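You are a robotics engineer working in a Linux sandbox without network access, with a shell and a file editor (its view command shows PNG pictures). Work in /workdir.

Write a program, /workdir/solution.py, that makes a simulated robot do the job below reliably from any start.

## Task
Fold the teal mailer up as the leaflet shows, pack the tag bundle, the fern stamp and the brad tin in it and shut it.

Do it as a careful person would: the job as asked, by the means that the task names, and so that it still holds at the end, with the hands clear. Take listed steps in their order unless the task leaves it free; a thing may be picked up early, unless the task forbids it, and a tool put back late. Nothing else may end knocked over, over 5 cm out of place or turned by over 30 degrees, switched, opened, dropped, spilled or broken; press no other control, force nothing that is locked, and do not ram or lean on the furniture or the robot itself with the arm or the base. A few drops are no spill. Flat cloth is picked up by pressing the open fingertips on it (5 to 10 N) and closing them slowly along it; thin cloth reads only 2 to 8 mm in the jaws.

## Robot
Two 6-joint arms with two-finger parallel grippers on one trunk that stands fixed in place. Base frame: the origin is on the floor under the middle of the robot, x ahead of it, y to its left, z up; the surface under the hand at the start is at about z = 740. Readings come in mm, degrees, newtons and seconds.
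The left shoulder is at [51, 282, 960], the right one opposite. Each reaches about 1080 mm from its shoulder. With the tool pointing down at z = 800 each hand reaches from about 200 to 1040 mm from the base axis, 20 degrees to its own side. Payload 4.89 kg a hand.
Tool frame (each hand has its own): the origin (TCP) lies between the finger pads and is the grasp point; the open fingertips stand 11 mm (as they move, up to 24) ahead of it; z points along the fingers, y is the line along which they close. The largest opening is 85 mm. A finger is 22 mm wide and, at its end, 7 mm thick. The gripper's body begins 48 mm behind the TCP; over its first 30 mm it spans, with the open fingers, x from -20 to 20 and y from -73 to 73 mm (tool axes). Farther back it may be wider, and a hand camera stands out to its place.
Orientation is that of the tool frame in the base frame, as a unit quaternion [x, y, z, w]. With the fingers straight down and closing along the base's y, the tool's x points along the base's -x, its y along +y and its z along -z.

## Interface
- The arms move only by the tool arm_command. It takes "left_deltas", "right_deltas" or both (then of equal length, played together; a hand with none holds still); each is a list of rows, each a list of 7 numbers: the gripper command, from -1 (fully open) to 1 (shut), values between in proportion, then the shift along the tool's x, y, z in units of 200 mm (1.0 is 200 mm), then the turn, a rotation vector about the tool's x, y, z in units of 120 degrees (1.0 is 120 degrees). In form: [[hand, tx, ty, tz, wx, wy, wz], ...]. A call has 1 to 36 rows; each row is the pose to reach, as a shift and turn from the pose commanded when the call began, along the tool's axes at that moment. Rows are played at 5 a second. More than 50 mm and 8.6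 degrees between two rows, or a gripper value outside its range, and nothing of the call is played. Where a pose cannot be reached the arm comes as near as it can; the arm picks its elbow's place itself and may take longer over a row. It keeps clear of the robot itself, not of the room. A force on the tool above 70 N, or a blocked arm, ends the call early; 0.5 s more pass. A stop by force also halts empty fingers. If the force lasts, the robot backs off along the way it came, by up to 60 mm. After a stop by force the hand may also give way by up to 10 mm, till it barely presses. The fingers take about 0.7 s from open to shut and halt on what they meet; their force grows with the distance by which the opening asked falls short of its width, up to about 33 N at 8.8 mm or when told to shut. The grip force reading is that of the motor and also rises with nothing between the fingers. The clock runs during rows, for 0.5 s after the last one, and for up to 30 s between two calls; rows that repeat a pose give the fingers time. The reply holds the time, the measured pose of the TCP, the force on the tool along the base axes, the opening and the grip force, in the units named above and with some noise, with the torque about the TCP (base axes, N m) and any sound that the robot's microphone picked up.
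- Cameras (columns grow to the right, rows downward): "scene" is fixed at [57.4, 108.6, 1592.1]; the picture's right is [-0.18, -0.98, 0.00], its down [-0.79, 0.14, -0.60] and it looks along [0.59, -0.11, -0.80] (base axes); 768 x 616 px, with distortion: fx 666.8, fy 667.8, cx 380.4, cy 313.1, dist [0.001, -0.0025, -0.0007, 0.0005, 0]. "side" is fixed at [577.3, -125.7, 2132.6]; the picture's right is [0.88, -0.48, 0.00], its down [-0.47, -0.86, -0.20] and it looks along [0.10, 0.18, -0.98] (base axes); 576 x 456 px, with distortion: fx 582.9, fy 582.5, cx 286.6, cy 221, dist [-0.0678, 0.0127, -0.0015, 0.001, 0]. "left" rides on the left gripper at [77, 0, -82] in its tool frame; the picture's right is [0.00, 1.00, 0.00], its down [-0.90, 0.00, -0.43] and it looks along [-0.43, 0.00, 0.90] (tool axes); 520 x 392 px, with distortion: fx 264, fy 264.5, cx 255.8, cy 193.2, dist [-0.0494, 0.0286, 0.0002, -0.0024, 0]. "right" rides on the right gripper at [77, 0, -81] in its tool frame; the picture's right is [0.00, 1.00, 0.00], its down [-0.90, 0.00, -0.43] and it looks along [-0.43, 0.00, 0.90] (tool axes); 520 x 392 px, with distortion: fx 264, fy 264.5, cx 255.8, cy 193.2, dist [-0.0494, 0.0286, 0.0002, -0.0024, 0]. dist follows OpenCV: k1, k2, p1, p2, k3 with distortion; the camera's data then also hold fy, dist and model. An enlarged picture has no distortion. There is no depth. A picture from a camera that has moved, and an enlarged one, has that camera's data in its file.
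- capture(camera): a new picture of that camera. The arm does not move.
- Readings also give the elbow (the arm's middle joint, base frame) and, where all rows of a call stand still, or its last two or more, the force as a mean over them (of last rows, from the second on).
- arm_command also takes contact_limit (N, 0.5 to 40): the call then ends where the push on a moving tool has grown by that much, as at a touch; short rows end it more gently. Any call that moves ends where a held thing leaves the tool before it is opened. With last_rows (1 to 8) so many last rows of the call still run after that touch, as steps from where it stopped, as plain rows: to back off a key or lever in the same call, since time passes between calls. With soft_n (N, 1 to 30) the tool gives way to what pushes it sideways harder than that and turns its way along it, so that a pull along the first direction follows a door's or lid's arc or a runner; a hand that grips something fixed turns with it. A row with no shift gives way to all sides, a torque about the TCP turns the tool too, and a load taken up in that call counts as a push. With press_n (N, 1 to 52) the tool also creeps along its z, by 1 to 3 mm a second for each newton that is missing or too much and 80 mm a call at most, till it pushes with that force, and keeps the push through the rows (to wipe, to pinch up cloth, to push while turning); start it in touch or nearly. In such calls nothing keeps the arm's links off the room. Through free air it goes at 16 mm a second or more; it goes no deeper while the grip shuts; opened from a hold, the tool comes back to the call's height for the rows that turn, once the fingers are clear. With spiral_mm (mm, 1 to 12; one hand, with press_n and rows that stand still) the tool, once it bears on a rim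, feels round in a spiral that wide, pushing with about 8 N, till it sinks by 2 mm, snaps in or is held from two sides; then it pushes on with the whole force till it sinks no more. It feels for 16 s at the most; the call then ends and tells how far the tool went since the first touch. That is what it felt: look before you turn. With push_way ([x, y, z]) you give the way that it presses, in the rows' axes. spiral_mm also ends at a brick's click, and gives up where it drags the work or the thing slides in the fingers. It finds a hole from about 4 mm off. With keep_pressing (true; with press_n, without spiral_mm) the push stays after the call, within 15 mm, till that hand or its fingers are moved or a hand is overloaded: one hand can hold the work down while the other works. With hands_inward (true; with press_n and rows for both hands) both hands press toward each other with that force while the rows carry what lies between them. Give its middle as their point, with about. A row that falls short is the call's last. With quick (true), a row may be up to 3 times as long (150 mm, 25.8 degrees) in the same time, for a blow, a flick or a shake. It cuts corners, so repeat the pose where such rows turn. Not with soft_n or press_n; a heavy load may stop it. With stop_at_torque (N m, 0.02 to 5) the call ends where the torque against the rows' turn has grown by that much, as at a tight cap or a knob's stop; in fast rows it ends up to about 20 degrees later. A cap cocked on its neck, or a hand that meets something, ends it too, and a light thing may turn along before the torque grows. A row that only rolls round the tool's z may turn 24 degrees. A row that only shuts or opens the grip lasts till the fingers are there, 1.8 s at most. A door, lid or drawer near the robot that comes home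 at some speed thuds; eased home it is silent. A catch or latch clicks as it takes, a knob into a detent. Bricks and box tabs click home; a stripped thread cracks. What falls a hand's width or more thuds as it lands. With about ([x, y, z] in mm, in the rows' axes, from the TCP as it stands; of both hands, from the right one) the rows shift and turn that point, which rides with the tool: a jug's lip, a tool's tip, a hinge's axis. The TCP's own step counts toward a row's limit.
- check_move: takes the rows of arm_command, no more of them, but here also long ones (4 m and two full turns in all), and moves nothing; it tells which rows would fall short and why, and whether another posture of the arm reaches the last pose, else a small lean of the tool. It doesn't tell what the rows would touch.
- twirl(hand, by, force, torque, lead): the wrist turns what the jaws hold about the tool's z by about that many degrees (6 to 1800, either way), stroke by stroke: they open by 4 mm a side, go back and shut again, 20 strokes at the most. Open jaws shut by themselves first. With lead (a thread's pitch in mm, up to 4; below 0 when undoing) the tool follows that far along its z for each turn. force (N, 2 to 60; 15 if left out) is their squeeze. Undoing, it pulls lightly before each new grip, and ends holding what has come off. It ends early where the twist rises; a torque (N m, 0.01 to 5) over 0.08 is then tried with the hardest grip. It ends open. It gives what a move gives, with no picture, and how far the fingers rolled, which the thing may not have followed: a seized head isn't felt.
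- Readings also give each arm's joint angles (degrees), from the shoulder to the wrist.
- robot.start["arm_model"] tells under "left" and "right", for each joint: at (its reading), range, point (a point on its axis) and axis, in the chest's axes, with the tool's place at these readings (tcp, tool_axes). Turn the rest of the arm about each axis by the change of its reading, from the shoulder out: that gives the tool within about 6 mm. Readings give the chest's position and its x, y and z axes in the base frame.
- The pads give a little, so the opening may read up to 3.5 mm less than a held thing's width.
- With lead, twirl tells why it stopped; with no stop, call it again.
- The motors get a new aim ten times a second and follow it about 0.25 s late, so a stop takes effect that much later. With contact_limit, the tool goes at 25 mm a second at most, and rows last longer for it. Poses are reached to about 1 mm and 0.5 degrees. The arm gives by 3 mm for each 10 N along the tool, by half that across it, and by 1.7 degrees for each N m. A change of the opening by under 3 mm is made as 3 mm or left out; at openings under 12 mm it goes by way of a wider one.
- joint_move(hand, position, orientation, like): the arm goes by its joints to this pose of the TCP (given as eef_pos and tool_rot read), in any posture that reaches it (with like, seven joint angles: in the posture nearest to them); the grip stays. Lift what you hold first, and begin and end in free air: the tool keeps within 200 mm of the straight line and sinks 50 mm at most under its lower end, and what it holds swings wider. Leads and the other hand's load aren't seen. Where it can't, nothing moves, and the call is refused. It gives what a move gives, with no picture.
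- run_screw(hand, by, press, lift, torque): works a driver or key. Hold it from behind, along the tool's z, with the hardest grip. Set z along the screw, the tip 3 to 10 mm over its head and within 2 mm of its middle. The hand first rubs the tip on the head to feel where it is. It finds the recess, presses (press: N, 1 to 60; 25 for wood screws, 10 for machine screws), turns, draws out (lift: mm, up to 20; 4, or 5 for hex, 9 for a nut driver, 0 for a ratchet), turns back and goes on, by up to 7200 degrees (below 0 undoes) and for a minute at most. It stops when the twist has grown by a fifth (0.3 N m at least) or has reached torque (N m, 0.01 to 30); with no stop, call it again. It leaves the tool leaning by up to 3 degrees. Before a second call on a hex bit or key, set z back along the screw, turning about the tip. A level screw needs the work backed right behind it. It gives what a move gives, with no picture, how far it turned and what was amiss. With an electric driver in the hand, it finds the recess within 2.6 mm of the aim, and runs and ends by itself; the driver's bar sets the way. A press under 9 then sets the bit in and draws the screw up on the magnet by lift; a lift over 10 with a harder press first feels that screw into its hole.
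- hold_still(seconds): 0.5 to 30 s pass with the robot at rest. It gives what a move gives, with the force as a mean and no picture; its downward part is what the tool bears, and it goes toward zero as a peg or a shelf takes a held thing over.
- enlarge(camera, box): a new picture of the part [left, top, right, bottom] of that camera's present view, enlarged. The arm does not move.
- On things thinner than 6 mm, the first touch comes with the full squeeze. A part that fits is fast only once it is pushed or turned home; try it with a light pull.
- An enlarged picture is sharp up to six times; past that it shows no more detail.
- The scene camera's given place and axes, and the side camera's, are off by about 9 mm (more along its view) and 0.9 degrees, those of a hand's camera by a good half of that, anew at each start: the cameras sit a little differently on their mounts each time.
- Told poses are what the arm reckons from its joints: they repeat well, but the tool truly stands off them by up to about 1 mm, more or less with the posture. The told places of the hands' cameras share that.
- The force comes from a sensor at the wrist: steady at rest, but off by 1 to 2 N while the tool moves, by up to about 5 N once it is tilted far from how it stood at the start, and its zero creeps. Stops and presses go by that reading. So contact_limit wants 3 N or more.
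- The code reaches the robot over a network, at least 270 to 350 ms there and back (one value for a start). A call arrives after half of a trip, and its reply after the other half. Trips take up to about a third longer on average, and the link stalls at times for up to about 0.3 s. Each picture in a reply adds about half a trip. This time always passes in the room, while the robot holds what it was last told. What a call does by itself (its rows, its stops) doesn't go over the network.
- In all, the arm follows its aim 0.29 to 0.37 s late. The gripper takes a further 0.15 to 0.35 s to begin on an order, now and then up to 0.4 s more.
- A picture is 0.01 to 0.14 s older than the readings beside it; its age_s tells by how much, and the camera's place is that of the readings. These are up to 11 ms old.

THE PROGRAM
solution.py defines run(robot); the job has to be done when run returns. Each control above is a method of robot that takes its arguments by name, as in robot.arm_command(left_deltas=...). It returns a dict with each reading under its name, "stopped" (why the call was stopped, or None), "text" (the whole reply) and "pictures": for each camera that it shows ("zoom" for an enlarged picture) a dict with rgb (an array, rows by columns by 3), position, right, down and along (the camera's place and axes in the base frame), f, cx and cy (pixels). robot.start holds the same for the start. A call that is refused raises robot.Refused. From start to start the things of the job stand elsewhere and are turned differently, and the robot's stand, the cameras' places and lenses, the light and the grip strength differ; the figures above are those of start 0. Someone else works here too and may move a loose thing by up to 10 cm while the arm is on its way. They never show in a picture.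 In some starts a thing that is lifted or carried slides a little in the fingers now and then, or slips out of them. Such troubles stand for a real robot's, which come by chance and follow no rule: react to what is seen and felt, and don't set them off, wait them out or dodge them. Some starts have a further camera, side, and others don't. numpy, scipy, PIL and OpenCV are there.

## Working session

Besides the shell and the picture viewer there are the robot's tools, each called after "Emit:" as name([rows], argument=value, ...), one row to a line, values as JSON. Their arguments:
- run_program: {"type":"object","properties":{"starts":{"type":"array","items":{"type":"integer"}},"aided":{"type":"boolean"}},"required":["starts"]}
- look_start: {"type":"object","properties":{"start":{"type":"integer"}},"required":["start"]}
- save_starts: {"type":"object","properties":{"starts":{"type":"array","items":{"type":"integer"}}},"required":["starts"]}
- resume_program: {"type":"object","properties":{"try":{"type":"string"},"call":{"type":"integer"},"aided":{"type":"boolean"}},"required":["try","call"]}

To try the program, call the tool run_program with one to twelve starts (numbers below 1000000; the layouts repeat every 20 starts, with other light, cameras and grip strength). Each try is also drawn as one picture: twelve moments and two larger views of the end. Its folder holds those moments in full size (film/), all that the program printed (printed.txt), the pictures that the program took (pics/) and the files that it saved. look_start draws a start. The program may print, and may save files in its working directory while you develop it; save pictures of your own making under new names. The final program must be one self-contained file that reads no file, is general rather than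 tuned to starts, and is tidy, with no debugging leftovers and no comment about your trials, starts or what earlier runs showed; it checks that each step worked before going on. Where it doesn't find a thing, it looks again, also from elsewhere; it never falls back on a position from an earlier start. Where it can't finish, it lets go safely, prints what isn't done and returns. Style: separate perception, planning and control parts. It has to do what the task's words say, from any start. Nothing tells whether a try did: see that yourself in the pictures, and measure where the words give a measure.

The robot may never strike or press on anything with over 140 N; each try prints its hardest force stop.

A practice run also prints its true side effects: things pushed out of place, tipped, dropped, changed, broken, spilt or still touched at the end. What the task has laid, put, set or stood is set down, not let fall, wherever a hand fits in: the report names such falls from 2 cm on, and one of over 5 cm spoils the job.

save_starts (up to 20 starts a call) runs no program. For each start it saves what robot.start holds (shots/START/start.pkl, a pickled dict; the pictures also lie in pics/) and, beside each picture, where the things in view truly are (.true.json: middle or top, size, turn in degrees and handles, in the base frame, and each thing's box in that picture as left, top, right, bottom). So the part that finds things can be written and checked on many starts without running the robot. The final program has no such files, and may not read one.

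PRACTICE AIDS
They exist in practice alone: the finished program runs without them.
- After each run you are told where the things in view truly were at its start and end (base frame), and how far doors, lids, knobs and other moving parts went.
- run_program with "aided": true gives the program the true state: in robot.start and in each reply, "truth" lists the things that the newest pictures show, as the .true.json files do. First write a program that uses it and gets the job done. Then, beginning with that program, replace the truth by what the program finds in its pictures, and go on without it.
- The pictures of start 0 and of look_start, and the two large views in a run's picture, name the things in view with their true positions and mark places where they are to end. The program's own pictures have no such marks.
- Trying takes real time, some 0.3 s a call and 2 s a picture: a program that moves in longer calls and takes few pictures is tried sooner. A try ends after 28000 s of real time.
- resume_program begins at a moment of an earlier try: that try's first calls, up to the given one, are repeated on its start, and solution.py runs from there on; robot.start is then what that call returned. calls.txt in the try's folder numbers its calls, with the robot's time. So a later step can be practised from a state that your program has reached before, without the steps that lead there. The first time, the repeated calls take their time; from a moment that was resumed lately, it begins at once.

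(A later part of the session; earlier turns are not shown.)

```bash
cd /workdir; cat dev/parts/p1_geometry.py dev/parts/p2*.py
```

```text
"""Fold a roll-end mailer from its flat blank, pack three things in it and shut it.

Parts: geometry (the mailer, the robot, the room), perception, planning, control, and the job.
Lengths are in mm, angles in degrees, forces in N.

The mailer's frame has its origin under the middle of the base panel, u to the right, v toward the
lid and z up.  A `side` is -1 for the mailer's left and +1 for its right.
"""
import itertools
import re
from collections import Counter
from contextlib import suppress
from dataclasses import dataclass, field, replace
from functools import cached_property

import cv2
import numpy as np
from scipy import ndimage
from scipy.optimize import least_squares
from scipy.sparse.csgraph import dijkstra
from scipy.spatial.distance import cdist
from scipy.spatial.transform import Rotation

# ======================================================================================
# Geometry
# ======================================================================================

TABLE_Z = 740.0
HANDS = ("left", "right")
SIDES = (-1, 1)
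U, V, UP = np.eye(3)


class Trouble(Exception):
    """A step did not go as planned."""


def other(hand):
    return "left" if hand == "right" else "right"


def unit(vector):
    return np.asarray(vector, float) / np.linalg.norm(vector)


def sin(degrees):
    return np.sin(np.radians(degrees))


def cos(degrees):
    return np.cos(np.radians(degrees))


def wrap(degrees):
    return (degrees + 180.0) % 360.0 - 180.0


def heading(degrees):
    return np.array([cos(degrees), sin(degrees), 0.0])


def turn(axis, degrees):
    """Rotation matrix about a unit axis."""
    x, y, z = axis
    cross = np.array([[0.0, -z, y], [z, 0.0, -x], [-y, x, 0.0]])
    return np.eye(3) + sin(degrees) * cross + (1 - cos(degrees)) * cross @ cross


def leaning(toward, degrees):
    """The upright direction, tipped toward a level direction."""
    return UP * cos(degrees) + np.asarray(toward, float) * sin(degrees)


def outside_by(points, outline):
    """How far 2-D points lie outside a convex outline (below 0 inside)."""
    outline = np.asarray(outline, float)
    along = np.roll(outline, -1, axis=0) - outline
    offset = points[..., None, :] - outline
    share = np.clip((offset * along).sum(-1) / (along * along).sum(-1), 0, 1)
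    distance = np.linalg.norm(offset - share[..., None] * along, axis=-1).min(-1)
    hand = offset[..., 0] * along[:, 1] - offset[..., 1] * along[:, 0]
    return np.where((hand > 0).all(-1) | (hand < 0).all(-1), -distance, distance)


def rectangle(left, near, right, far):
    return [(left, near), (right, near), (right, far), (left, far)]


class Frame:
    """Axes (as columns) and an origin, both in the base frame."""

    def __init__(self, axes, origin):
        self.axes, self.origin = axes, origin

    def point(self, local):
        return self.origin + np.asarray(local, float) @ self.axes.T

    def vector(self, local):
        return np.asarray(local, float) @ self.axes.T

    def local(self, point):
        return (np.asarray(point, float) - self.origin) @ self.axes


@dataclass(frozen=True)
class Place(Frame):
    """A frame that lies on the table."""
    x: float
    y: float
    yaw: float

    @cached_property
    def axes(self):
        return turn(UP, self.yaw)

    @cached_property
    def origin(self):
        return np.array([self.x, self.y, TABLE_Z])

    def at(self, place):
        return replace(self, x=place.x, y=place.y, yaw=place.yaw)

    def place(self, x, y, yaw):
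        """The place that has these coordinates in this frame."""
        return Place(*self.point((x, y, 0))[:2], wrap(self.yaw + yaw))

    def distance(self, place):
        """How far apart two places are, a degree counting as two millimetres."""
        return np.hypot(self.x - place.x, self.y - place.y) + 2 * abs(wrap(self.yaw - place.yaw))


# ---- the mailer ----------------------------------------------------------------------

CARD = 3.0
HALF_DEPTH = 51.5
WALL = 67.0
LID = 99.8
EAR_HINGE = 85.0
EAR = 47.0
SIDE_HINGE = 88.2
WALL_TOP = 6.9
INNER_WALL = 65.3
LID_HINGE = np.array([0.0, HALF_DEPTH, WALL + CARD / 2])


@dataclass(frozen=True)
class Panel:
    """A stiff part of the blank: the panel it hangs on, its hinge and its outline, all as laid flat."""
    parent: object
    hinge: tuple
    outward: tuple
    outline: list


def blank_panels():
    def mirrored(outline, su, sv=1):
        return [(su * u, sv * v) for u, v in outline]

    tuck = [(71.5, 218.3), (71.5, 256), (65, 271.5), (49.5, 278)]
    ear = [(85, 55.2), (131.5, 55.2), (131.5, 101), (108, 115.5), (85, 116)]
    wing = [(77, 122), (85, 122), (112, 138), (134, 164), (134, 191), (77, 211)]
    inner = [(162.1, -48.9), (227.4, -46), (227.4, 46), (162.1, 48.9)]
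    panels = {
        "base": Panel(None, (0, 0), (0, 1), rectangle(-88.2, -51.5, 88.2, 51.5)),
        "front": Panel("base", (0, -51.5), (0, -1), rectangle(-85, -118.4, 85, -51.5)),
        "back": Panel("base", (0, 51.5), (0, 1), rectangle(-85, 51.5, 85, 118.5)),
        "lid": Panel("back", (0, 118.5), (0, 1), rectangle(-77, 118.5, 77, 218.3)),
        "tuck": Panel("lid", (0, 218.3), (0, 1), tuck + mirrored(tuck[::-1], -1)),
    }
    for s in SIDES:
        out = (s, 0)
        panels["front ear", s] = Panel("front", (s * 85, 0), out, mirrored(ear, s, -1))
        panels["back ear", s] = Panel("back", (s * 85, 0), out, mirrored(ear, s))
        panels["wing", s] = Panel("lid", (s * 77, 0), out, mirrored(wing, s))
        panels["outer", s] = Panel("base", (s * 88.2, 0), out, mirrored(rectangle(88.2, -52.9, 155.2, 52.9), s))
        panels["top", s] = Panel(("outer", s), (s * 155.2, 0), out, mirrored(rectangle(155.2, -50, 162.1, 50), s))
        panels["inner", s] = Panel(("top", s), (s * 162.1, 0), out, mirrored(inner, s))
    return panels


PANELS = blank_panels()
OUTLINES = {name: np.column_stack([p.outline, np.zeros(len(p.outline))]) for name, p in PANELS.items()}


@dataclass(frozen=True)
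class Mailer(Place):
    """Where the mailer lies and how far its hinges are folded (0 where not named)."""
    angles: dict = field(default_factory=dict)

    def angle(self, name):
        return self.angles.get(name, 0.0)

    def folded(self, angles):
        return replace(self, angles={**self.angles, **angles})

    @cached_property
    def panels(self):
        """For each panel the frame in which its mid-plane has the coordinates of the flat blank."""
        frames = {None: Frame(self.axes, self.origin + UP * CARD / 2)}
        for name, panel in PANELS.items():
            frames[name] = parent = frames[panel.parent]
            if self.angle(name):
                fold = turn((panel.outward[1], -panel.outward[0], 0.0), self.angle(name))
                hinge = np.array([*panel.hinge, 0.0])
                frames[name] = Frame(parent.axes @ fold, parent.point(hinge - fold @ hinge))
        del frames[None]
        return frames

    def rolled(self, side):
        """Whether a side wall has been rolled over the ears, be it locked or sprung open again."""
        return self.angle(("top", side)) + self.angle(("inner", side)) > 60

    def side_flap_height(self, side):
        """How high a side flap reaches."""
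        return self.panels["inner", side].point(OUTLINES["inner", side])[:, 2].max() - TABLE_Z

    def loose_hinges(self):
        """The hinges that are bent and not held by a finished side wall."""
        held = [(part, side) for side in SIDES if self.angle(("outer", side)) > 80
                for part in ("outer", "top", "inner", "front ear", "back ear")]
        return [name for name, angle in self.angles.items() if abs(angle) > 3 and name not in held]

    def corners(self):
        return np.vstack([frame.point(OUTLINES[name]) for name, frame in self.panels.items()])

    def clearance(self, balls):
        """How far each ball is from the panels that stand up from the table."""
        gap = np.full(balls.shape[:-1], np.inf)
        for name, frame in self.panels.items():
            if frame.point(OUTLINES[name])[:, 2].max() > TABLE_Z + 10:
                local = frame.local(balls[..., :3])
                nearest = np.clip(local, OUTLINES[name].min(0), OUTLINES[name].max(0))
                gap = np.minimum(gap, np.linalg.norm(local - nearest, axis=-1) - CARD / 2 - balls[..., 3])
        return gap


# ---- the things to pack, and the room ------------------------------------------------

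@dataclass(frozen=True, eq=False)
class Face:
    """One way for a thing to lie: its size then, and the coloured patches of its top, the middle one first.

    `mark` is where along the thing its most striking patch lies.
    """
    size: tuple
    patches: list
    round: bool = False
    mark: float = 0.0


@dataclass(frozen=True)
class Lying(Place):
    """Where a thing lies, and with which face up."""
    face: Face

    def corners(self, grown=0.0):
        unit_block = list(itertools.product((-0.5, 0.5), (-0.5, 0.5), (0, 1)))
        return self.point((np.array(self.face.size) + grown) * unit_block)


@dataclass(frozen=True)
class Berth:
    """A place in the tray, and how far the hand has to lean to the front there to clear the lid."""
    spot: tuple
    lean: float
    lengthwise: bool = False


LONG_BERTH, FRONT_BERTH, BACK_BERTH = Berth((14, 2), 12, lengthwise=True), Berth((-15, -23), 3), Berth((-15, 22), 20)


@dataclass(frozen=True)
class Item:
    """A thing to pack: the ways it may lie and the berths it may take, the usual ones first."""
    faces: list
    berths: list


def disc(radius):
    return [radius * heading(angle)[:2] for angle in range(0, 360, 20)]


def banded(half_width, taper=0):
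    """The tag bundle's patches."""
    tip = [(-34, half_width), (-45, half_width - taper), (-45, taper - half_width), (-34, -half_width)]
    return [("pink", rectangle(-7, -half_width, 27, half_width)), ("buff", tip + [(-7, -half_width), (-7, half_width)]),
            ("buff", rectangle(27, -half_width, 45, half_width))]


def edge_up(length, height):
    """The stamp with the edges of its block and its rubber up."""
    return Face((length, 17, height), [("buff", rectangle(-length / 2, -8.5, length / 2, 4.5)),
                                       ("red", rectangle(-length / 2, 4.5, length / 2, 8.5))])


ITEMS = {
    "tag bundle": Item([Face((90, 44, 16), banded(22, 10), mark=10), Face((90, 16, 44), banded(8), mark=10)],
                       [LONG_BERTH]),
    "fern stamp": Item([*(Face((46, 32, 17), [(colour, rectangle(-23, -16, 23, 16))]) for colour in ("buff", "red")),
                        edge_up(46, 32), edge_up(32, 46)], [FRONT_BERTH, BACK_BERTH]),
    "brad tin": Item([Face((44, 44, 16), [("purple", disc(19.5))], round=True),
                      Face((44, 44, 16), [("plain", disc(18))], round=True)], [BACK_BERTH, FRONT_BERTH]),
}

TABLE_OUTLINE = rectangle(-435, -265, 435, 265)
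LEAFLET_SIZE, LEAFLET_SLOPE = (420, 305), 60


def solid(frame, faces):
    """A convex body, from the outward normal and the offset of each of its faces in a frame."""
    normals = frame.vector([normal for normal, _ in faces])
    return normals, np.array([offset for _, offset in faces]) + normals @ frame.origin


def block(frame, half_x, half_y, top):
    return solid(frame, [(U, half_x), (-U, half_x), (V, half_y), (-V, half_y), (UP, top)])


@dataclass(frozen=True)
class Scene:
    """What is known of the room. The table's y points to the wall behind it, the leaflet's y to its back.

    `items` holds the places of the things that lie on the table, `packed` the (u, v) of those in the tray.
    """
    table: Place = None
    leaflet: Place = None
    mailer: Mailer = None
    items: dict = field(default_factory=dict)
    packed: dict = field(default_factory=dict)

    @cached_property
    def solids(self):
        solids = [block(Place(0, 0, 0), 160, 520, 65)]
        solids += [block(item, *np.multiply(item.face.size, (0.5, 0.5, 1))) for item in self.items.values()]
        if self.table:
            right, back = TABLE_OUTLINE[2]
            wall, door = solid(self.table, [(-V, -back)]), solid(self.table, [(-V, 60 - back), (U, -right - 300)])
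            bench = solid(self.table, [(-U, -right - 80), (UP, 260)])
            leaflet = solid(self.leaflet, [(U, LEAFLET_SIZE[0] / 2), (-U, LEAFLET_SIZE[0] / 2), (-V, 0),
                                           (leaning(-V, LEAFLET_SLOPE), 0), (UP, LEAFLET_SIZE[1] * sin(LEAFLET_SLOPE))])
            solids += [wall, door, bench, leaflet]
        return solids

    def clearance(self, balls):
        """How far each ball is from the furniture and the loose items."""
        gaps = [(balls[..., :3] @ normals.T - offsets).max(-1) for normals, offsets in self.solids]
        return np.min(gaps, axis=0) - balls[..., 3]

    def on_table(self, points):
        """How far points lie within the table's edges."""
        return -outside_by(self.table.local(points)[..., :2], TABLE_OUTLINE)

    def without(self, item):
        return replace(self, items={name: place for name, place in self.items.items() if name != item},
                       packed={name: spot for name, spot in self.packed.items() if name != item})

    def with_item(self, item, place):
        return replace(self.without(item), items={**self.items, item: place})

    def with_packed(self, item, spot):
        return replace(self.without(item), packed={**self.packed, item: spot})

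    def taken(self, berth):
        return any(np.hypot(*np.subtract(spot, berth.spot)) < 22 for spot in self.packed.values())


# ---- the robot -----------------------------------------------------------------------

OPEN = 85.0
SHOULDER = np.array([60.0, -420.0, 960.0])
UPPER_ARM, FOREARM, WRIST_OFFSET, WRIST_DROP, TOOL_LENGTH = 425.0, 392.0, 134.0, 100.0, 242.0
JOINT_LOW = np.array([-170.0, -95, 2, -66, 12, -175])
JOINT_HIGH = np.array([170.0, 112, 158, 273, 168, 175])
MIRROR = np.array([1.0, -1.0, 1.0])


def finger_reach(opening):
    """How far the fingertips stand ahead of the TCP."""
    return 24.0 - (57.2 - np.sqrt(57.2 ** 2 - ((opening - 10.0) / 2) ** 2)) * 13 / 14


@dataclass(frozen=True, eq=False)
class Pose:
    """A tool pose in the base frame, with the opening of the fingers."""
    position: np.ndarray
    axes: np.ndarray
    opening: float

    def moved(self, shift):
        return replace(self, position=self.position + shift)

    def drawn_back(self, distance):
        return self.moved(-distance * self.axes[:, 2])

    def opened(self, opening):
        return replace(self, opening=opening)

    def tips(self):
        return self.position + self.axes[:, 2] * finger_reach(self.opening)

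    def toward(self, goal, share):
        spin = Rotation.from_matrix(self.axes.T @ goal.axes).as_rotvec()
        return Pose(self.position + (goal.position - self.position) * share,
                    self.axes @ Rotation.from_rotvec(spin * share).as_matrix(), goal.opening)

    def angle_to(self, goal):
        return np.degrees(np.arccos(np.clip((np.trace(self.axes.T @ goal.axes) - 1) / 2, -1, 1)))
< truncated lines 408-616 >
.../ spacing).astype(int)
    points = [low + (high - low) * ((i + 0.5) / counts[0], (j + 0.5) / counts[1], 0)
              for i in range(counts[0]) for j in range(counts[1])]
    points = np.reshape(points, (-1, 3))
    return points[outside_by(points[:, :2], outline[:, :2]) < 0]


EDGE_SAMPLES = {name: edge_samples(outline) for name, outline in OUTLINES.items()}
AREA_SAMPLES = {name: area_samples(outline) for name, outline in OUTLINES.items()}


def near_faces(view, mailer):
    """For each panel the offset from its mid-plane to the face that the camera sees."""
    return {name: UP * CARD / 2 * np.sign(frame.local(view.position)[2]) for name, frame in mailer.panels.items()}


def silhouette(view, mailer):
    faces = near_faces(view, mailer)
    return view.fill(frame.point(OUTLINES[name] + faces[name]) for name, frame in mailer.panels.items())


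def overlap(views, mailer):
    """How well the model's silhouette agrees with the teal around it: 1 if wholly, 0 if not at all."""
    both = either = 0
    for view in views:
        model = silhouette(view, mailer)
        around = cv2.dilate(model.view(np.uint8), np.ones((15, 15), np.uint8)) > 0
        both += (model & view.teal).sum()
        either += ((model | view.teal) & around & ~view.hidden).sum()
    return both / max(either, 1)


def search_mailer(views, mailer, half_size, half_turn):
    """The place within a window at which most of the model falls on teal."""
    shape = mailer.local(np.vstack([frame.point(AREA_SAMPLES[name]) for name, frame in mailer.panels.items()]))
    shape = shape[::max(1, len(shape) // 120)]
    score = template_score([(view, view.vote(view.teal), shape, np.ones(len(shape))) for view in views])
    return search(score, mailer, half_size, half_turn, [(16, 6), (4, 1.5)])[0]


def likeliest(views, models):
    """The model with most teal, and least else, in its silhouette; in doubt, the first or the last."""
    votes = [view.vote(view.teal) for view in views]
    scores = [sum(vote[silhouette(view, model)].sum() for view, vote in zip(views, votes)) for model in models]
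    scores[0] += 150
    scores[-1] += 100
    return models[np.argmax(scores)]


def match_edges(view, mailer, reach):
    """Pair points on the model's silhouette with the nearest teal boundary within `reach` pixels."""
    faces = near_faces(view, mailer)
    mask = silhouette(view, mailer)
    offsets = np.arange(-reach - 3.0, reach + 3.1, 0.5)
    matches = []
    for name, frame in mailer.panels.items():
        local, directions = EDGE_SAMPLES[name]
        local = local + faces[name]
        pixels = view.project(frame.point(local))
        tangents = view.project(frame.point(local + directions)) - pixels
        normals = tangents[:, ::-1] * (1, -1) / np.maximum(np.linalg.norm(tangents, axis=1), 1e-6)[:, None]
        behind, ahead = (np.array([view.sample(mask, pixels + s * k * normals) for k in (2, 3, 5)]) for s in SIDES)
        normals = np.where(ahead[0, :, None], -normals, normals)
        on_rim = (ahead[:2].all(0) & ~behind.any(0)) | (behind[:2].all(0) & ~ahead.any(0))
        lines = pixels[:, None] + offsets[:, None] * normals[:, None]
        profile = view.sample(view.greenness, lines, order=1)
        teal = view.sample(view.teal, lines)
        drop = (profile[:, :-12] - profile[:, 12:]) * (teal[:, :-12] & ~teal[:, 12:])
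        slope = (profile[:, 4:-8] - profile[:, 8:-4]) * (drop > 10) * np.exp(-(offsets[6:-6] / (2 * reach)) ** 2)
        window = slope.argmax(1)[:, None] + np.arange(13)
        step = np.take_along_axis(profile, window, 1)
        share = np.clip((step - step[:, -1:]) / np.maximum(step[:, :1] - step[:, -1:], 1), 0, 1)
        found = offsets[window[:, 0]] + 0.5 * (share.sum(1) - 0.5)
        unseen = np.take_along_axis(view.sample(view.hidden, lines), window, 1).any(1)
        good = on_rim & (slope.max(1) > 3) & ~unseen & view.shows(pixels + found[:, None] * normals, 4)
        if good.any():
            matches.append((name, local[good], normals[good], dot(pixels, normals)[good] + found[good]))
    return matches


def fit_mailer(views, mailer, unsure=(), mounts=None, cameras=(), reaches=(10, 5, 3)):
    """Fit the model's silhouette to the pictures by its place, its loose hinges and the mounts of some cameras.

    The hinges named as `unsure` give more readily than the others.
    """
    hinges = mailer.loose_hinges()
    mount_spread = np.array([0.6, 0.6, 0.6, 6.0, 6.0, 6.0])
    first = 3 + len(hinges)
    values = np.concatenate([[mailer.x, mailer.y, mailer.yaw], [mailer.angle(name) for name in hinges],
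                             *(mounts.get(camera, np.zeros(6)) for camera in cameras)])
    prior = np.concatenate([values[:first], np.zeros(6 * len(cameras))])
    spread = np.concatenate([[20.0, 20.0, 10.0], [2.5 if name in unsure else 1.0 for name in hinges],
                             np.tile(mount_spread, len(cameras))])

    def model(values):
        for camera, error in zip(cameras, values[first:].reshape(-1, 6)):
            mounts[camera] = error.copy()
        for view in views:
            if view.camera in cameras:
                view.mount(mounts[view.camera])
        return Mailer(*values[:3], {**mailer.angles, **dict(zip(hinges, values[3:first]))})

    def misfit(values, matches, scale):
        frames = model(values).panels
        errors = [dot(view.project(frames[name].point(local)), normals) - found
                  for view, found_here in zip(views, matches) for name, local, normals, found in found_here]
        tamed = [np.sign(error) * scale * np.sqrt(np.log1p((error / scale) ** 2)) for error in errors]
        return np.concatenate(tamed + [(values - prior) / spread])

    for reach in reaches:
        mailer = model(values)
        matches = [match_edges(view, mailer, reach) for view in views]
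        values = least_squares(misfit, values, args=(matches, reach / 4), x_scale=spread, max_nfev=10).x
    return model(values)


# ---- the room and the items ----------------------------------------------------------

def find_table(views, near, half_size, half_turn):
    """The table's top, which is bluer than the floor, the wall and the bench around it."""
    rim, directions = edge_samples(np.column_stack([TABLE_OUTLINE, np.zeros(4)]), 45)
    blues = [np.where(view.hidden | view.teal, np.nan, np.log(view.rgb[..., 2] + 10)) for view in views]

    def contrast(gap):
        def score(origins, axes):
            inner, outer = (origins[:, None] + (rim + s * gap * np.cross(UP, directions)) @ axes.T for s in (1, -1))
            steps = [view.read(blue, inner, np.nan) - view.read(blue, outer, np.nan)
                     for view, blue in zip(views, blues)]
            return np.nansum(np.clip(steps, -0.1, 0.4), axis=(0, 2))
        return score

    table = search(contrast(14), near, half_size, half_turn, [(16, 2)])[0]
    table = search(contrast(4), table, 24, 2, [(4, 0.5)])[0]
    return table if table.local(np.zeros(3))[1] < 0 else table.place(0, 0, 180)


def find_leaflet(views, table):
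    """The middle of the leaflet's foot, from its three rows of three green drawings on bare paper."""
    drawn = [(a + da, b + db) for a in (-135, 0, 135) for b in (54, 138, 222) for da in (-18, 18) for db in (-12, 12)]
    bare = [(a, b) for a in (-198, -70, 70, 198) for b in (30, 75, 120, 160, 250)]
    bare += [(a, b) for a in (-160, -110, -25, 25, 110, 160) for b in (4, 285)]
    points = np.array([(a, b * cos(LEAFLET_SLOPE), b * sin(LEAFLET_SLOPE)) for a, b in drawn + bare])
    weights = np.array([1.0] * len(drawn) + [-1.0] * len(bare))
    score = template_score([(view, view.vote(view.greenness > 0), points, weights) for view in views])
    return search(score, table, 350, 40, [(12, 4), (3, 1)])[0]


def colour_masks(view, table, near):
    """Where a view shows the colours of the items' tops, with the table's colour taken as white.

    Only brightness tells a top from the sides under it, so there is one set of masks for each depth of shade.
    The tin's bare bottom has the table's colour; it shows as a plain patch within a rim.
    """
    ground = level_grid(table.x, table.y, 500, 10)
    pixels = view.project(ground[outside_by(table.local(ground)[:, :2], TABLE_OUTLINE) < -10])
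    pixels = pixels[view.shows(pixels) & ~view.sample(view.hidden | view.teal, pixels)].astype(int)
    colours = view.rgb[pixels[:, 1], pixels[:, 0]] if len(pixels) > 20 else np.full((1, 3), np.inf)
    white = np.median(colours[colours[:, 2] >= np.median(colours[:, 2])], axis=0)
    red, green, blue = cv2.split(cv2.GaussianBlur(view.rgb / white.astype(np.float32), (0, 0), 0.7))
    hues = {"buff": ((blue < 0.87 * green) & (red > 0.95 * green) & (red < 1.33 * green), 0.5),
            "pink": ((red > 1.33 * green) & (blue > 0.85 * green) & (blue < 1.25 * green), 0.33),
            "red": ((red > 1.7 * green) & (blue < 1.1 * green), 0.2),
            "purple": ((blue > 1.22 * green) & (red > 1.1 * green), 0.2)}
    slope = np.hypot(*np.gradient(cv2.GaussianBlur(np.log(view.rgb.mean(-1) + 20), (0, 0), 0.8)))
    spread = 1 + 2 * int(1.5 * view.focal[0] / np.linalg.norm(view.position - near.origin))
    rims = cv2.dilate((slope > 0.017).view(np.uint8), np.ones((spread, spread), np.uint8)) > 0
    plain = ~(rims | view.teal | hues["red"][0] | hues["pink"][0] | hues["purple"][0])
    return [{"plain": plain, **{colour: hue & (green > light * least) for colour, (hue, least) in hues.items()}}
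            for light in (1.0, 0.75, 0.55)]


def item_template(face, spacing, height):
    """For each patch its colour, points on and around it, and weights: 1 in all on the patches, -1 around them."""
    patches = []
    for colour, outline in face.patches:
        low, high = np.min(outline, axis=0) - 6, np.max(outline, axis=0) + 6
        counts = np.round((high - low) / spacing).astype(int)
        points = low + (np.indices(counts).reshape(2, -1).T + 0.5) / counts * (high - low)
        points = points[outside_by(points, outline) < 6]
        patches.append((colour, np.column_stack([points, np.full(len(points), height + face.size[2])]),
                        np.clip(-outside_by(points, outline) * 2 / spacing, -1, 1)))
    weights = np.concatenate([weights for _, _, weights in patches])
    on, around = weights[weights > 0].sum(), -weights[weights < 0].sum()
    return [(colour, points, weights / np.where(weights > 0, on, around)) for colour, points, weights in patches]


class ItemFinder:
    """Finds items in the parts of some views that `sights` leaves free, on something of a given height."""

    def __init__(self, views, sights, table, near, height):
        self.views, self.near, self.height = views, near, height
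        self.masks = [[{colour: np.where(sight & ~view.hidden, mask, 0.5 * (colour == "plain")).astype(np.float32)
                        for colour, mask in shade.items()} for shade in colour_masks(view, table, near)]
                      for view, sight in zip(views, sights)]

    def likeness(self, face, spacing):
        """A function that tells for each view how well it shows a face at a set of places."""
        template = item_template(face, spacing, self.height)
        scores = [[template_score([(view, shade[colour], points, weights) for colour, points, weights in template])
                   for shade in masks] for view, masks in zip(self.views, self.masks)]
        return lambda *places: np.array([np.max([score(*places) for score in view], axis=0) for view in scores])

    def match(self, face, half_size):
        """The best place for a face, and its likeness there in each view."""
        coarse, fine = self.likeness(face, 7), self.likeness(face, 2.5)
        middle_colour, middle = face.patches[0][0], np.array([[0, 0, self.height + face.size[2]]])
        coloured = template_score([(view, masks[-1][middle_colour], middle, np.ones(1))
                                   for view, masks in zip(self.views, self.masks)])

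        def rough(origins, axes):
            scores = np.zeros(len(origins))
            if (likely := coloured(origins, axes) > 0.5).any():
                scores[likely] = (coarse(origins[likely], axes) ** 3).sum(0)
            return scores

        half_turn = 0 if face.round else 180
        place = search(rough, Lying(0, 0, 0, face).at(self.near), half_size, half_turn, [(6, 15)])[0]
        guesses = [place, place.at(place.place(2 * face.mark, 0, 180))] if face.mark else [place]
        place = max((search(lambda *places: fine(*places).sum(0), guess, 6, half_turn / 15, [(2, 4), (0.5, 1)])
                     for guess in guesses), key=lambda found: found[1])[0]
        return place, fine(place.origin[None], place.axes)[:, 0]

    def find(self, faces, half_size, witnesses=2):
        """How and where an item lies within a window, or None; so many views have to show it."""
        best, most = None, 0.0
        for face in faces:
            place, likeness = self.match(face, half_size)
            if np.sum(likeness > 0.5) >= witnesses and (likeness ** 2).sum() > most:
                best, most = place, (likeness ** 2).sum()
            if face is faces[0] and np.sum(likeness > 0.7) >= 2:
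                break
        return best


def table_finder(views, scene, name, near):
    """For an item on the table: the leaflet, the mailer and the other items are left out of sight."""
    top = scene.table.point([(x - 4 * np.sign(x), y - 4 * np.sign(y), 0) for x, y in TABLE_OUTLINE])
    leaflet = scene.leaflet.point([(s * (LEAFLET_SIZE[0] / 2 + 8), -5, 0) + up * leaning(V, 90 - LEAFLET_SLOPE)
                                   for s in SIDES for up in (0, LEAFLET_SIZE[1] + 8)])
    bodies = [leaflet, *(item.corners(5) for item in scene.without(name).items.values())]
    if scene.packed:
        bodies.append(tray_rim(scene.mailer))
    return ItemFinder(views, [view.fill([top]) & ~view.fill(bodies) for view in views], scene.table, near, 0)


def tray_rim(mailer):
    return mailer.point([(u, v, WALL) for u, v in rectangle(-SIDE_HINGE, -HALF_DEPTH, SIDE_HINGE, HALF_DEPTH)])


def find_near(views, scene, name):
    """An item's place, if it still lies about where it did."""
    last = scene.items[name]
    return table_finder(views, scene, name, last).find([last.face], 18, witnesses=1)


def find_on_table(views, scene, name):
    return table_finder(views, scene, name, scene.table).find(ITEMS[name].faces, 500)


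def find_in_tray(views, scene, name):
    """An item's place in the tray, apart from the items that were packed before it."""
    found = {}
    for sought in ITEMS:
        bodies = [item.corners(5) + CARD * UP for item in found.values() if item]
        sights = [view.fill([tray_rim(scene.mailer)]) & ~view.fill(bodies) for view in views]
        found[sought] = ItemFinder(views, sights, scene.table, scene.mailer, CARD).find(ITEMS[sought].faces, 66)
        if sought == name:
            return found[name]
```

```bash
cd /workdir; sed -n 405,503p dev/parts/p1_geometry.py; sed -n 1,115p dev/parts/p2*.py
```

```text
    def angle_to(self, goal):
        return np.degrees(np.arccos(np.clip((np.trace(self.axes.T @ goal.axes) - 1) / 2, -1, 1)))


def tool_at(frame, tips, back, across, opening, flip=1, finger=0):
    """The pose whose fingertips lie at `tips`, given like the directions in `frame`.

    The hand stands off along `back` and closes along `across`; flip = -1 turns it half round.
    With finger = +1 or -1 the pad on that side of `across` is put there, not the middle of the two.
    """
    z = -unit(back)
    y = unit(across - z * (z @ across))
    position = np.asarray(tips, float) - finger * opening / 2 * y - finger_reach(opening) * z
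    y = y * flip
    x = np.array([y[1] * z[2] - y[2] * z[1], y[2] * z[0] - y[0] * z[2], y[0] * z[1] - y[1] * z[0]])
    return Pose(frame.point(position), frame.axes @ np.column_stack([x, y, z]), opening)


def dot(a, b):
    return (a * b).sum(-1)


def arm_plane(swing):
    """The level directions along and across the plane that the arm bends in."""
    zero = np.zeros_like(swing)
    return np.stack([cos(swing), sin(swing), zero], -1), np.stack([-sin(swing), cos(swing), zero], -1)


def inverse_kinematics(hand, poses):
    """Joint angles with the elbow up, one row a pose; NaN where it is out of reach."""
    mirror = MIRROR if hand == "left" else np.ones(3)
    position = np.array([p.position for p in poses]) * mirror
    x, z = (np.array([p.axes[:, k] for p in poses]) * mirror for k in (0, 2))
    wrist = position - TOOL_LENGTH * z - SHOULDER
    with np.errstate(invalid="ignore"):
        swing = np.degrees(np.arctan2(wrist[:, 1], wrist[:, 0])
                           - np.arcsin(WRIST_OFFSET / np.hypot(wrist[:, 0], wrist[:, 1])))
        along, across = arm_plane(swing)
        pitch = np.arctan2(-dot(z, along), -z[:, 2])
        drop = along * np.cos(pitch)[:, None] - UP * np.sin(pitch)[:, None]
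        out, up = dot(wrist - WRIST_DROP * drop, along), (wrist - WRIST_DROP * drop)[:, 2]
        elbow = np.arccos((out ** 2 + up ** 2 - UPPER_ARM ** 2 - FOREARM ** 2) / (2 * UPPER_ARM * FOREARM))
        lift = np.arctan2(out, up) - np.arctan2(FOREARM * np.sin(elbow), UPPER_ARM + FOREARM * np.cos(elbow))
        tilt = np.arccos(np.clip(dot(z, across), -1, 1))
    roll = np.arctan2(dot(np.cross(-drop, x), z), dot(-drop, x))
    return np.column_stack([swing, np.degrees(np.column_stack([lift, elbow, lift + elbow - pitch, tilt, roll]))])


def forward_kinematics(hand, joints):
    """Tool positions and axes, and balls (x, y, z, radius) that cover the arm, one set a row of joints."""
    along, across = arm_plane(joints[:, 0])
    lift, bend, wrist_bend, tilt, roll = (joints[:, k, None] for k in range(1, 6))
    elbow = SHOULDER + UPPER_ARM * (sin(lift) * along + cos(lift) * UP)
    wrist1 = elbow + FOREARM * (sin(lift + bend) * along + cos(lift + bend) * UP)
    pitch = lift + bend - wrist_bend
    drop = along * cos(pitch) - UP * sin(pitch)
    z = across * cos(tilt) - (UP * cos(pitch) + along * sin(pitch)) * sin(tilt)
    x = -drop * cos(roll) - np.cross(z, drop) * sin(roll)
    wrist2 = wrist1 + WRIST_OFFSET * across
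    wrist3 = wrist2 + WRIST_DROP * drop
    links = [(SHOULDER + 138 * across, elbow + 138 * across, 58, 6), (elbow + 150 * across, elbow, 58, 3),
             (elbow + 7 * across, wrist1 + 7 * across, 42, 8), (wrist1 - 15 * across, wrist2, 42, 4),
             (wrist2 - 20 * drop, wrist3, 42, 4), (wrist3 - 20 * z, wrist3 + 100 * z, 42, 4)]
    mirror = MIRROR if hand == "left" else np.ones(3)
    centres = np.concatenate([np.linspace(a, b, n, axis=1) for a, b, _, n in links], 1) * mirror
    radii = np.broadcast_to(np.concatenate([np.full(n, r) for _, _, r, n in links]), centres.shape[:2])
    x, z = x * mirror, z * mirror
    return (wrist3 * mirror + TOOL_LENGTH * z, np.stack([x, np.cross(z, x), z], -1),
            np.concatenate([centres, radii[..., None]], -1))


FINGER_BALLS = 14


def hand_balls(opening, load):
    """Balls in the tool frame that cover the hand and a held thing that is `load` long.

    The last FINGER_BALLS cover that thing, the fingers and their links.
    """
    tip, half, spread = finger_reach(opening), opening / 2, opening / OPEN
    balls = [(0, 0, -120, 40), (78, 0, -97, 25), (52, 0, -114, 13), (-38, 0, -104, 20)]
    for s in SIDES:
        balls += [(0, s * (half + 4), tip - 9, 10), (0, s * (half + 6), tip - 26, 12),
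                  (0, s * (half + 17), tip - 48, 15), (0, s * (38 + 20 * spread), -45 - 10 * spread, 16),
                  (0, s * (48 + 9 * spread), -65 - 12 * spread, 17), (0, s * 20, -75, 24),
                  (s * (load / 2 - 18), 0, 12, 22) if load else balls[0]]
    return np.array(balls, float)


def body_balls(hand, joints, openings, load=0):
    """Balls that cover arm and hand, one set a row of joints."""
    position, axes, arm = forward_kinematics(hand, joints)
    shapes = {opening: hand_balls(opening, load) for opening in set(openings)}
    balls = np.array([shapes[opening] for opening in openings])
    balls[..., :3] = balls[..., :3] @ axes.transpose(0, 2, 1) + position[:, None]
    return np.concatenate([arm, balls], 1)


# ======================================================================================
# Perception
# ======================================================================================

class View:
    """An undistorted picture, what is teal in it, and where the robot may hide something."""

    def __init__(self, camera, picture, robot_balls, mounts):
        self.camera = camera
        self.focal = np.array([picture["f"], picture.get("fy", picture["f"])], float)
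        self.middle = np.array([picture["cx"], picture["cy"]], float)
        lens = np.array([[self.focal[0], 0, self.middle[0]], [0, self.focal[1], self.middle[1]], [0, 0, 1]])
        self.height, self.width = picture["rgb"].shape[:2]
        maps = cv2.initUndistortRectifyMap(lens, np.array(picture.get("dist", np.zeros(5)), float), None, lens,
                                           (self.width, self.height), cv2.CV_32FC1)
        self.rgb = cv2.remap(np.ascontiguousarray(picture["rgb"]), *maps, cv2.INTER_LINEAR,
                             borderMode=cv2.BORDER_REPLICATE).astype(np.float32)
        self.told_position = np.array(picture["position"], float)
        self.told_axes = np.array([picture["right"], picture["down"], picture["along"]], float)
        self.mount(mounts.get(camera, np.zeros(6)))
        red, green, blue = cv2.split(cv2.GaussianBlur(self.rgb, (0, 0), 0.8))
        self.greenness = green - red
        self.teal = (green > 1.3 * red + 4) & (blue < 1.15 * green) & (blue > 0.65 * green)
        self.hidden = self.cover(robot_balls) & ~self.teal

    def mount(self, error):
        """Correct the camera's told place by a turn and a shift in its own frame."""
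        self.axes = Rotation.from_rotvec(np.radians(error[:3])).as_matrix() @ self.told_axes
        self.position = self.told_position + error[3:] @ self.told_axes

    def project(self, points):
        seen = (points - self.position) @ self.axes.T
        return seen[..., :2] / np.maximum(seen[..., 2:], 5.0) * self.focal + self.middle

    def shows(self, pixels, border=0):
        return ((pixels >= border) & (pixels <= np.array([self.width, self.height]) - 1 - border)).all(-1)

    def sample(self, image, pixels, order=0):
        return ndimage.map_coordinates(image, [pixels[..., 1], pixels[..., 0]], order=order, mode="nearest")

    def fill(self, polygons):
        mask = np.zeros((self.height, self.width), np.uint8)
        for polygon in polygons:
            corners = np.clip(self.project(polygon), -2e4, 2e4) * 16
            cv2.fillConvexPoly(mask, cv2.convexHull(corners.astype(np.int32)), 1, shift=4)
        return mask > 0

    def cover(self, balls):
        """The part of the picture that balls cover, with a margin."""
        ring = np.array([heading(a)[:2] for a in range(0, 360, 30)])
        discs = []
        for *centre, radius in balls:
            sight = centre - self.position
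            if sight @ self.axes[2] > 0.5 * radius and np.linalg.norm(sight) > 1.5 * radius:
                right = unit(np.cross(self.axes[1], sight))
                discs.append(centre + (1.15 * radius + 2) * ring @ np.array([right, np.cross(unit(sight), right)]))
        return self.fill(discs)

    def read(self, image, points, outside=0.0):
        """The values of an image of this view where it shows a 2-D array of points."""
        pixels = self.project(points).astype(np.float32)
        return cv2.remap(image.astype(np.float32, copy=False), pixels[..., 0], pixels[..., 1], cv2.INTER_LINEAR,
                         borderValue=outside)

    def vote(self, mask):
        """+1 where a mask holds, -1 where it does not, 0 where the robot may be in the way."""
        return np.where(self.hidden, 0, np.where(mask, 1, -1)).astype(np.float32)


def level_grid(x, y, half_size, step):
    """Points on the table's plane in a square about (x, y)."""
    ticks = np.arange(-half_size, half_size + step / 2, step)
    return np.array([(x + dx, y + dy, TABLE_Z) for dx in ticks for dy in ticks])


def search(score, place, half_size, half_turn, steps):
    """The best place within a window and its score, on ever finer grids of (mm, degrees).

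    score(origins, axes) rates a set of places that are turned alike.
    """
    for step, turn_step in steps:
        origins = level_grid(place.x, place.y, half_size, step)
        yaws = place.yaw + np.arange(-half_turn, half_turn + turn_step / 2, turn_step)
        scores = np.array([score(origins, turn(UP, yaw)) for yaw in yaws])
        row, column = np.unravel_index(scores.argmax(), scores.shape)
        place = place.at(Place(*origins[column, :2], wrap(yaws[row])))
        half_size, half_turn = 1.5 * step, min(half_turn, turn_step)
    return place, scores.max()


def template_score(evidence):
    """A score for `search` from (view, image, points of the template, their weights)."""
    def score(origins, axes):
        return sum(view.read(image, origins[:, None] + points @ axes.T) @ weights
                   for view, image, points, weights in evidence)
    return score


# ---- the mailer ----------------------------------------------------------------------

def edge_samples(outline, spacing=6.0):
    """Points along an outline, and its direction there."""
    points, directions = [], []
    for a, b in zip(outline, np.roll(outline, -1, axis=0)):
        count = int(np.linalg.norm(b - a) / spacing)
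        points += [a + (b - a) * (k + 0.5) / count for k in range(count)]
        directions += [unit(b - a)] * count
    return np.array(points), np.array(directions)


def area_samples(outline, spacing=22.0):
    low, high = outline.min(0), outline.max(0)
    counts = np.round((high - low)[:2] / spacing).astype(int)
    points = [low + (high - low) * ((i + 0.5) / counts[0], (j + 0.5) / counts[1], 0)
              for i in range(counts[0]) for j in range(counts[1])]
```

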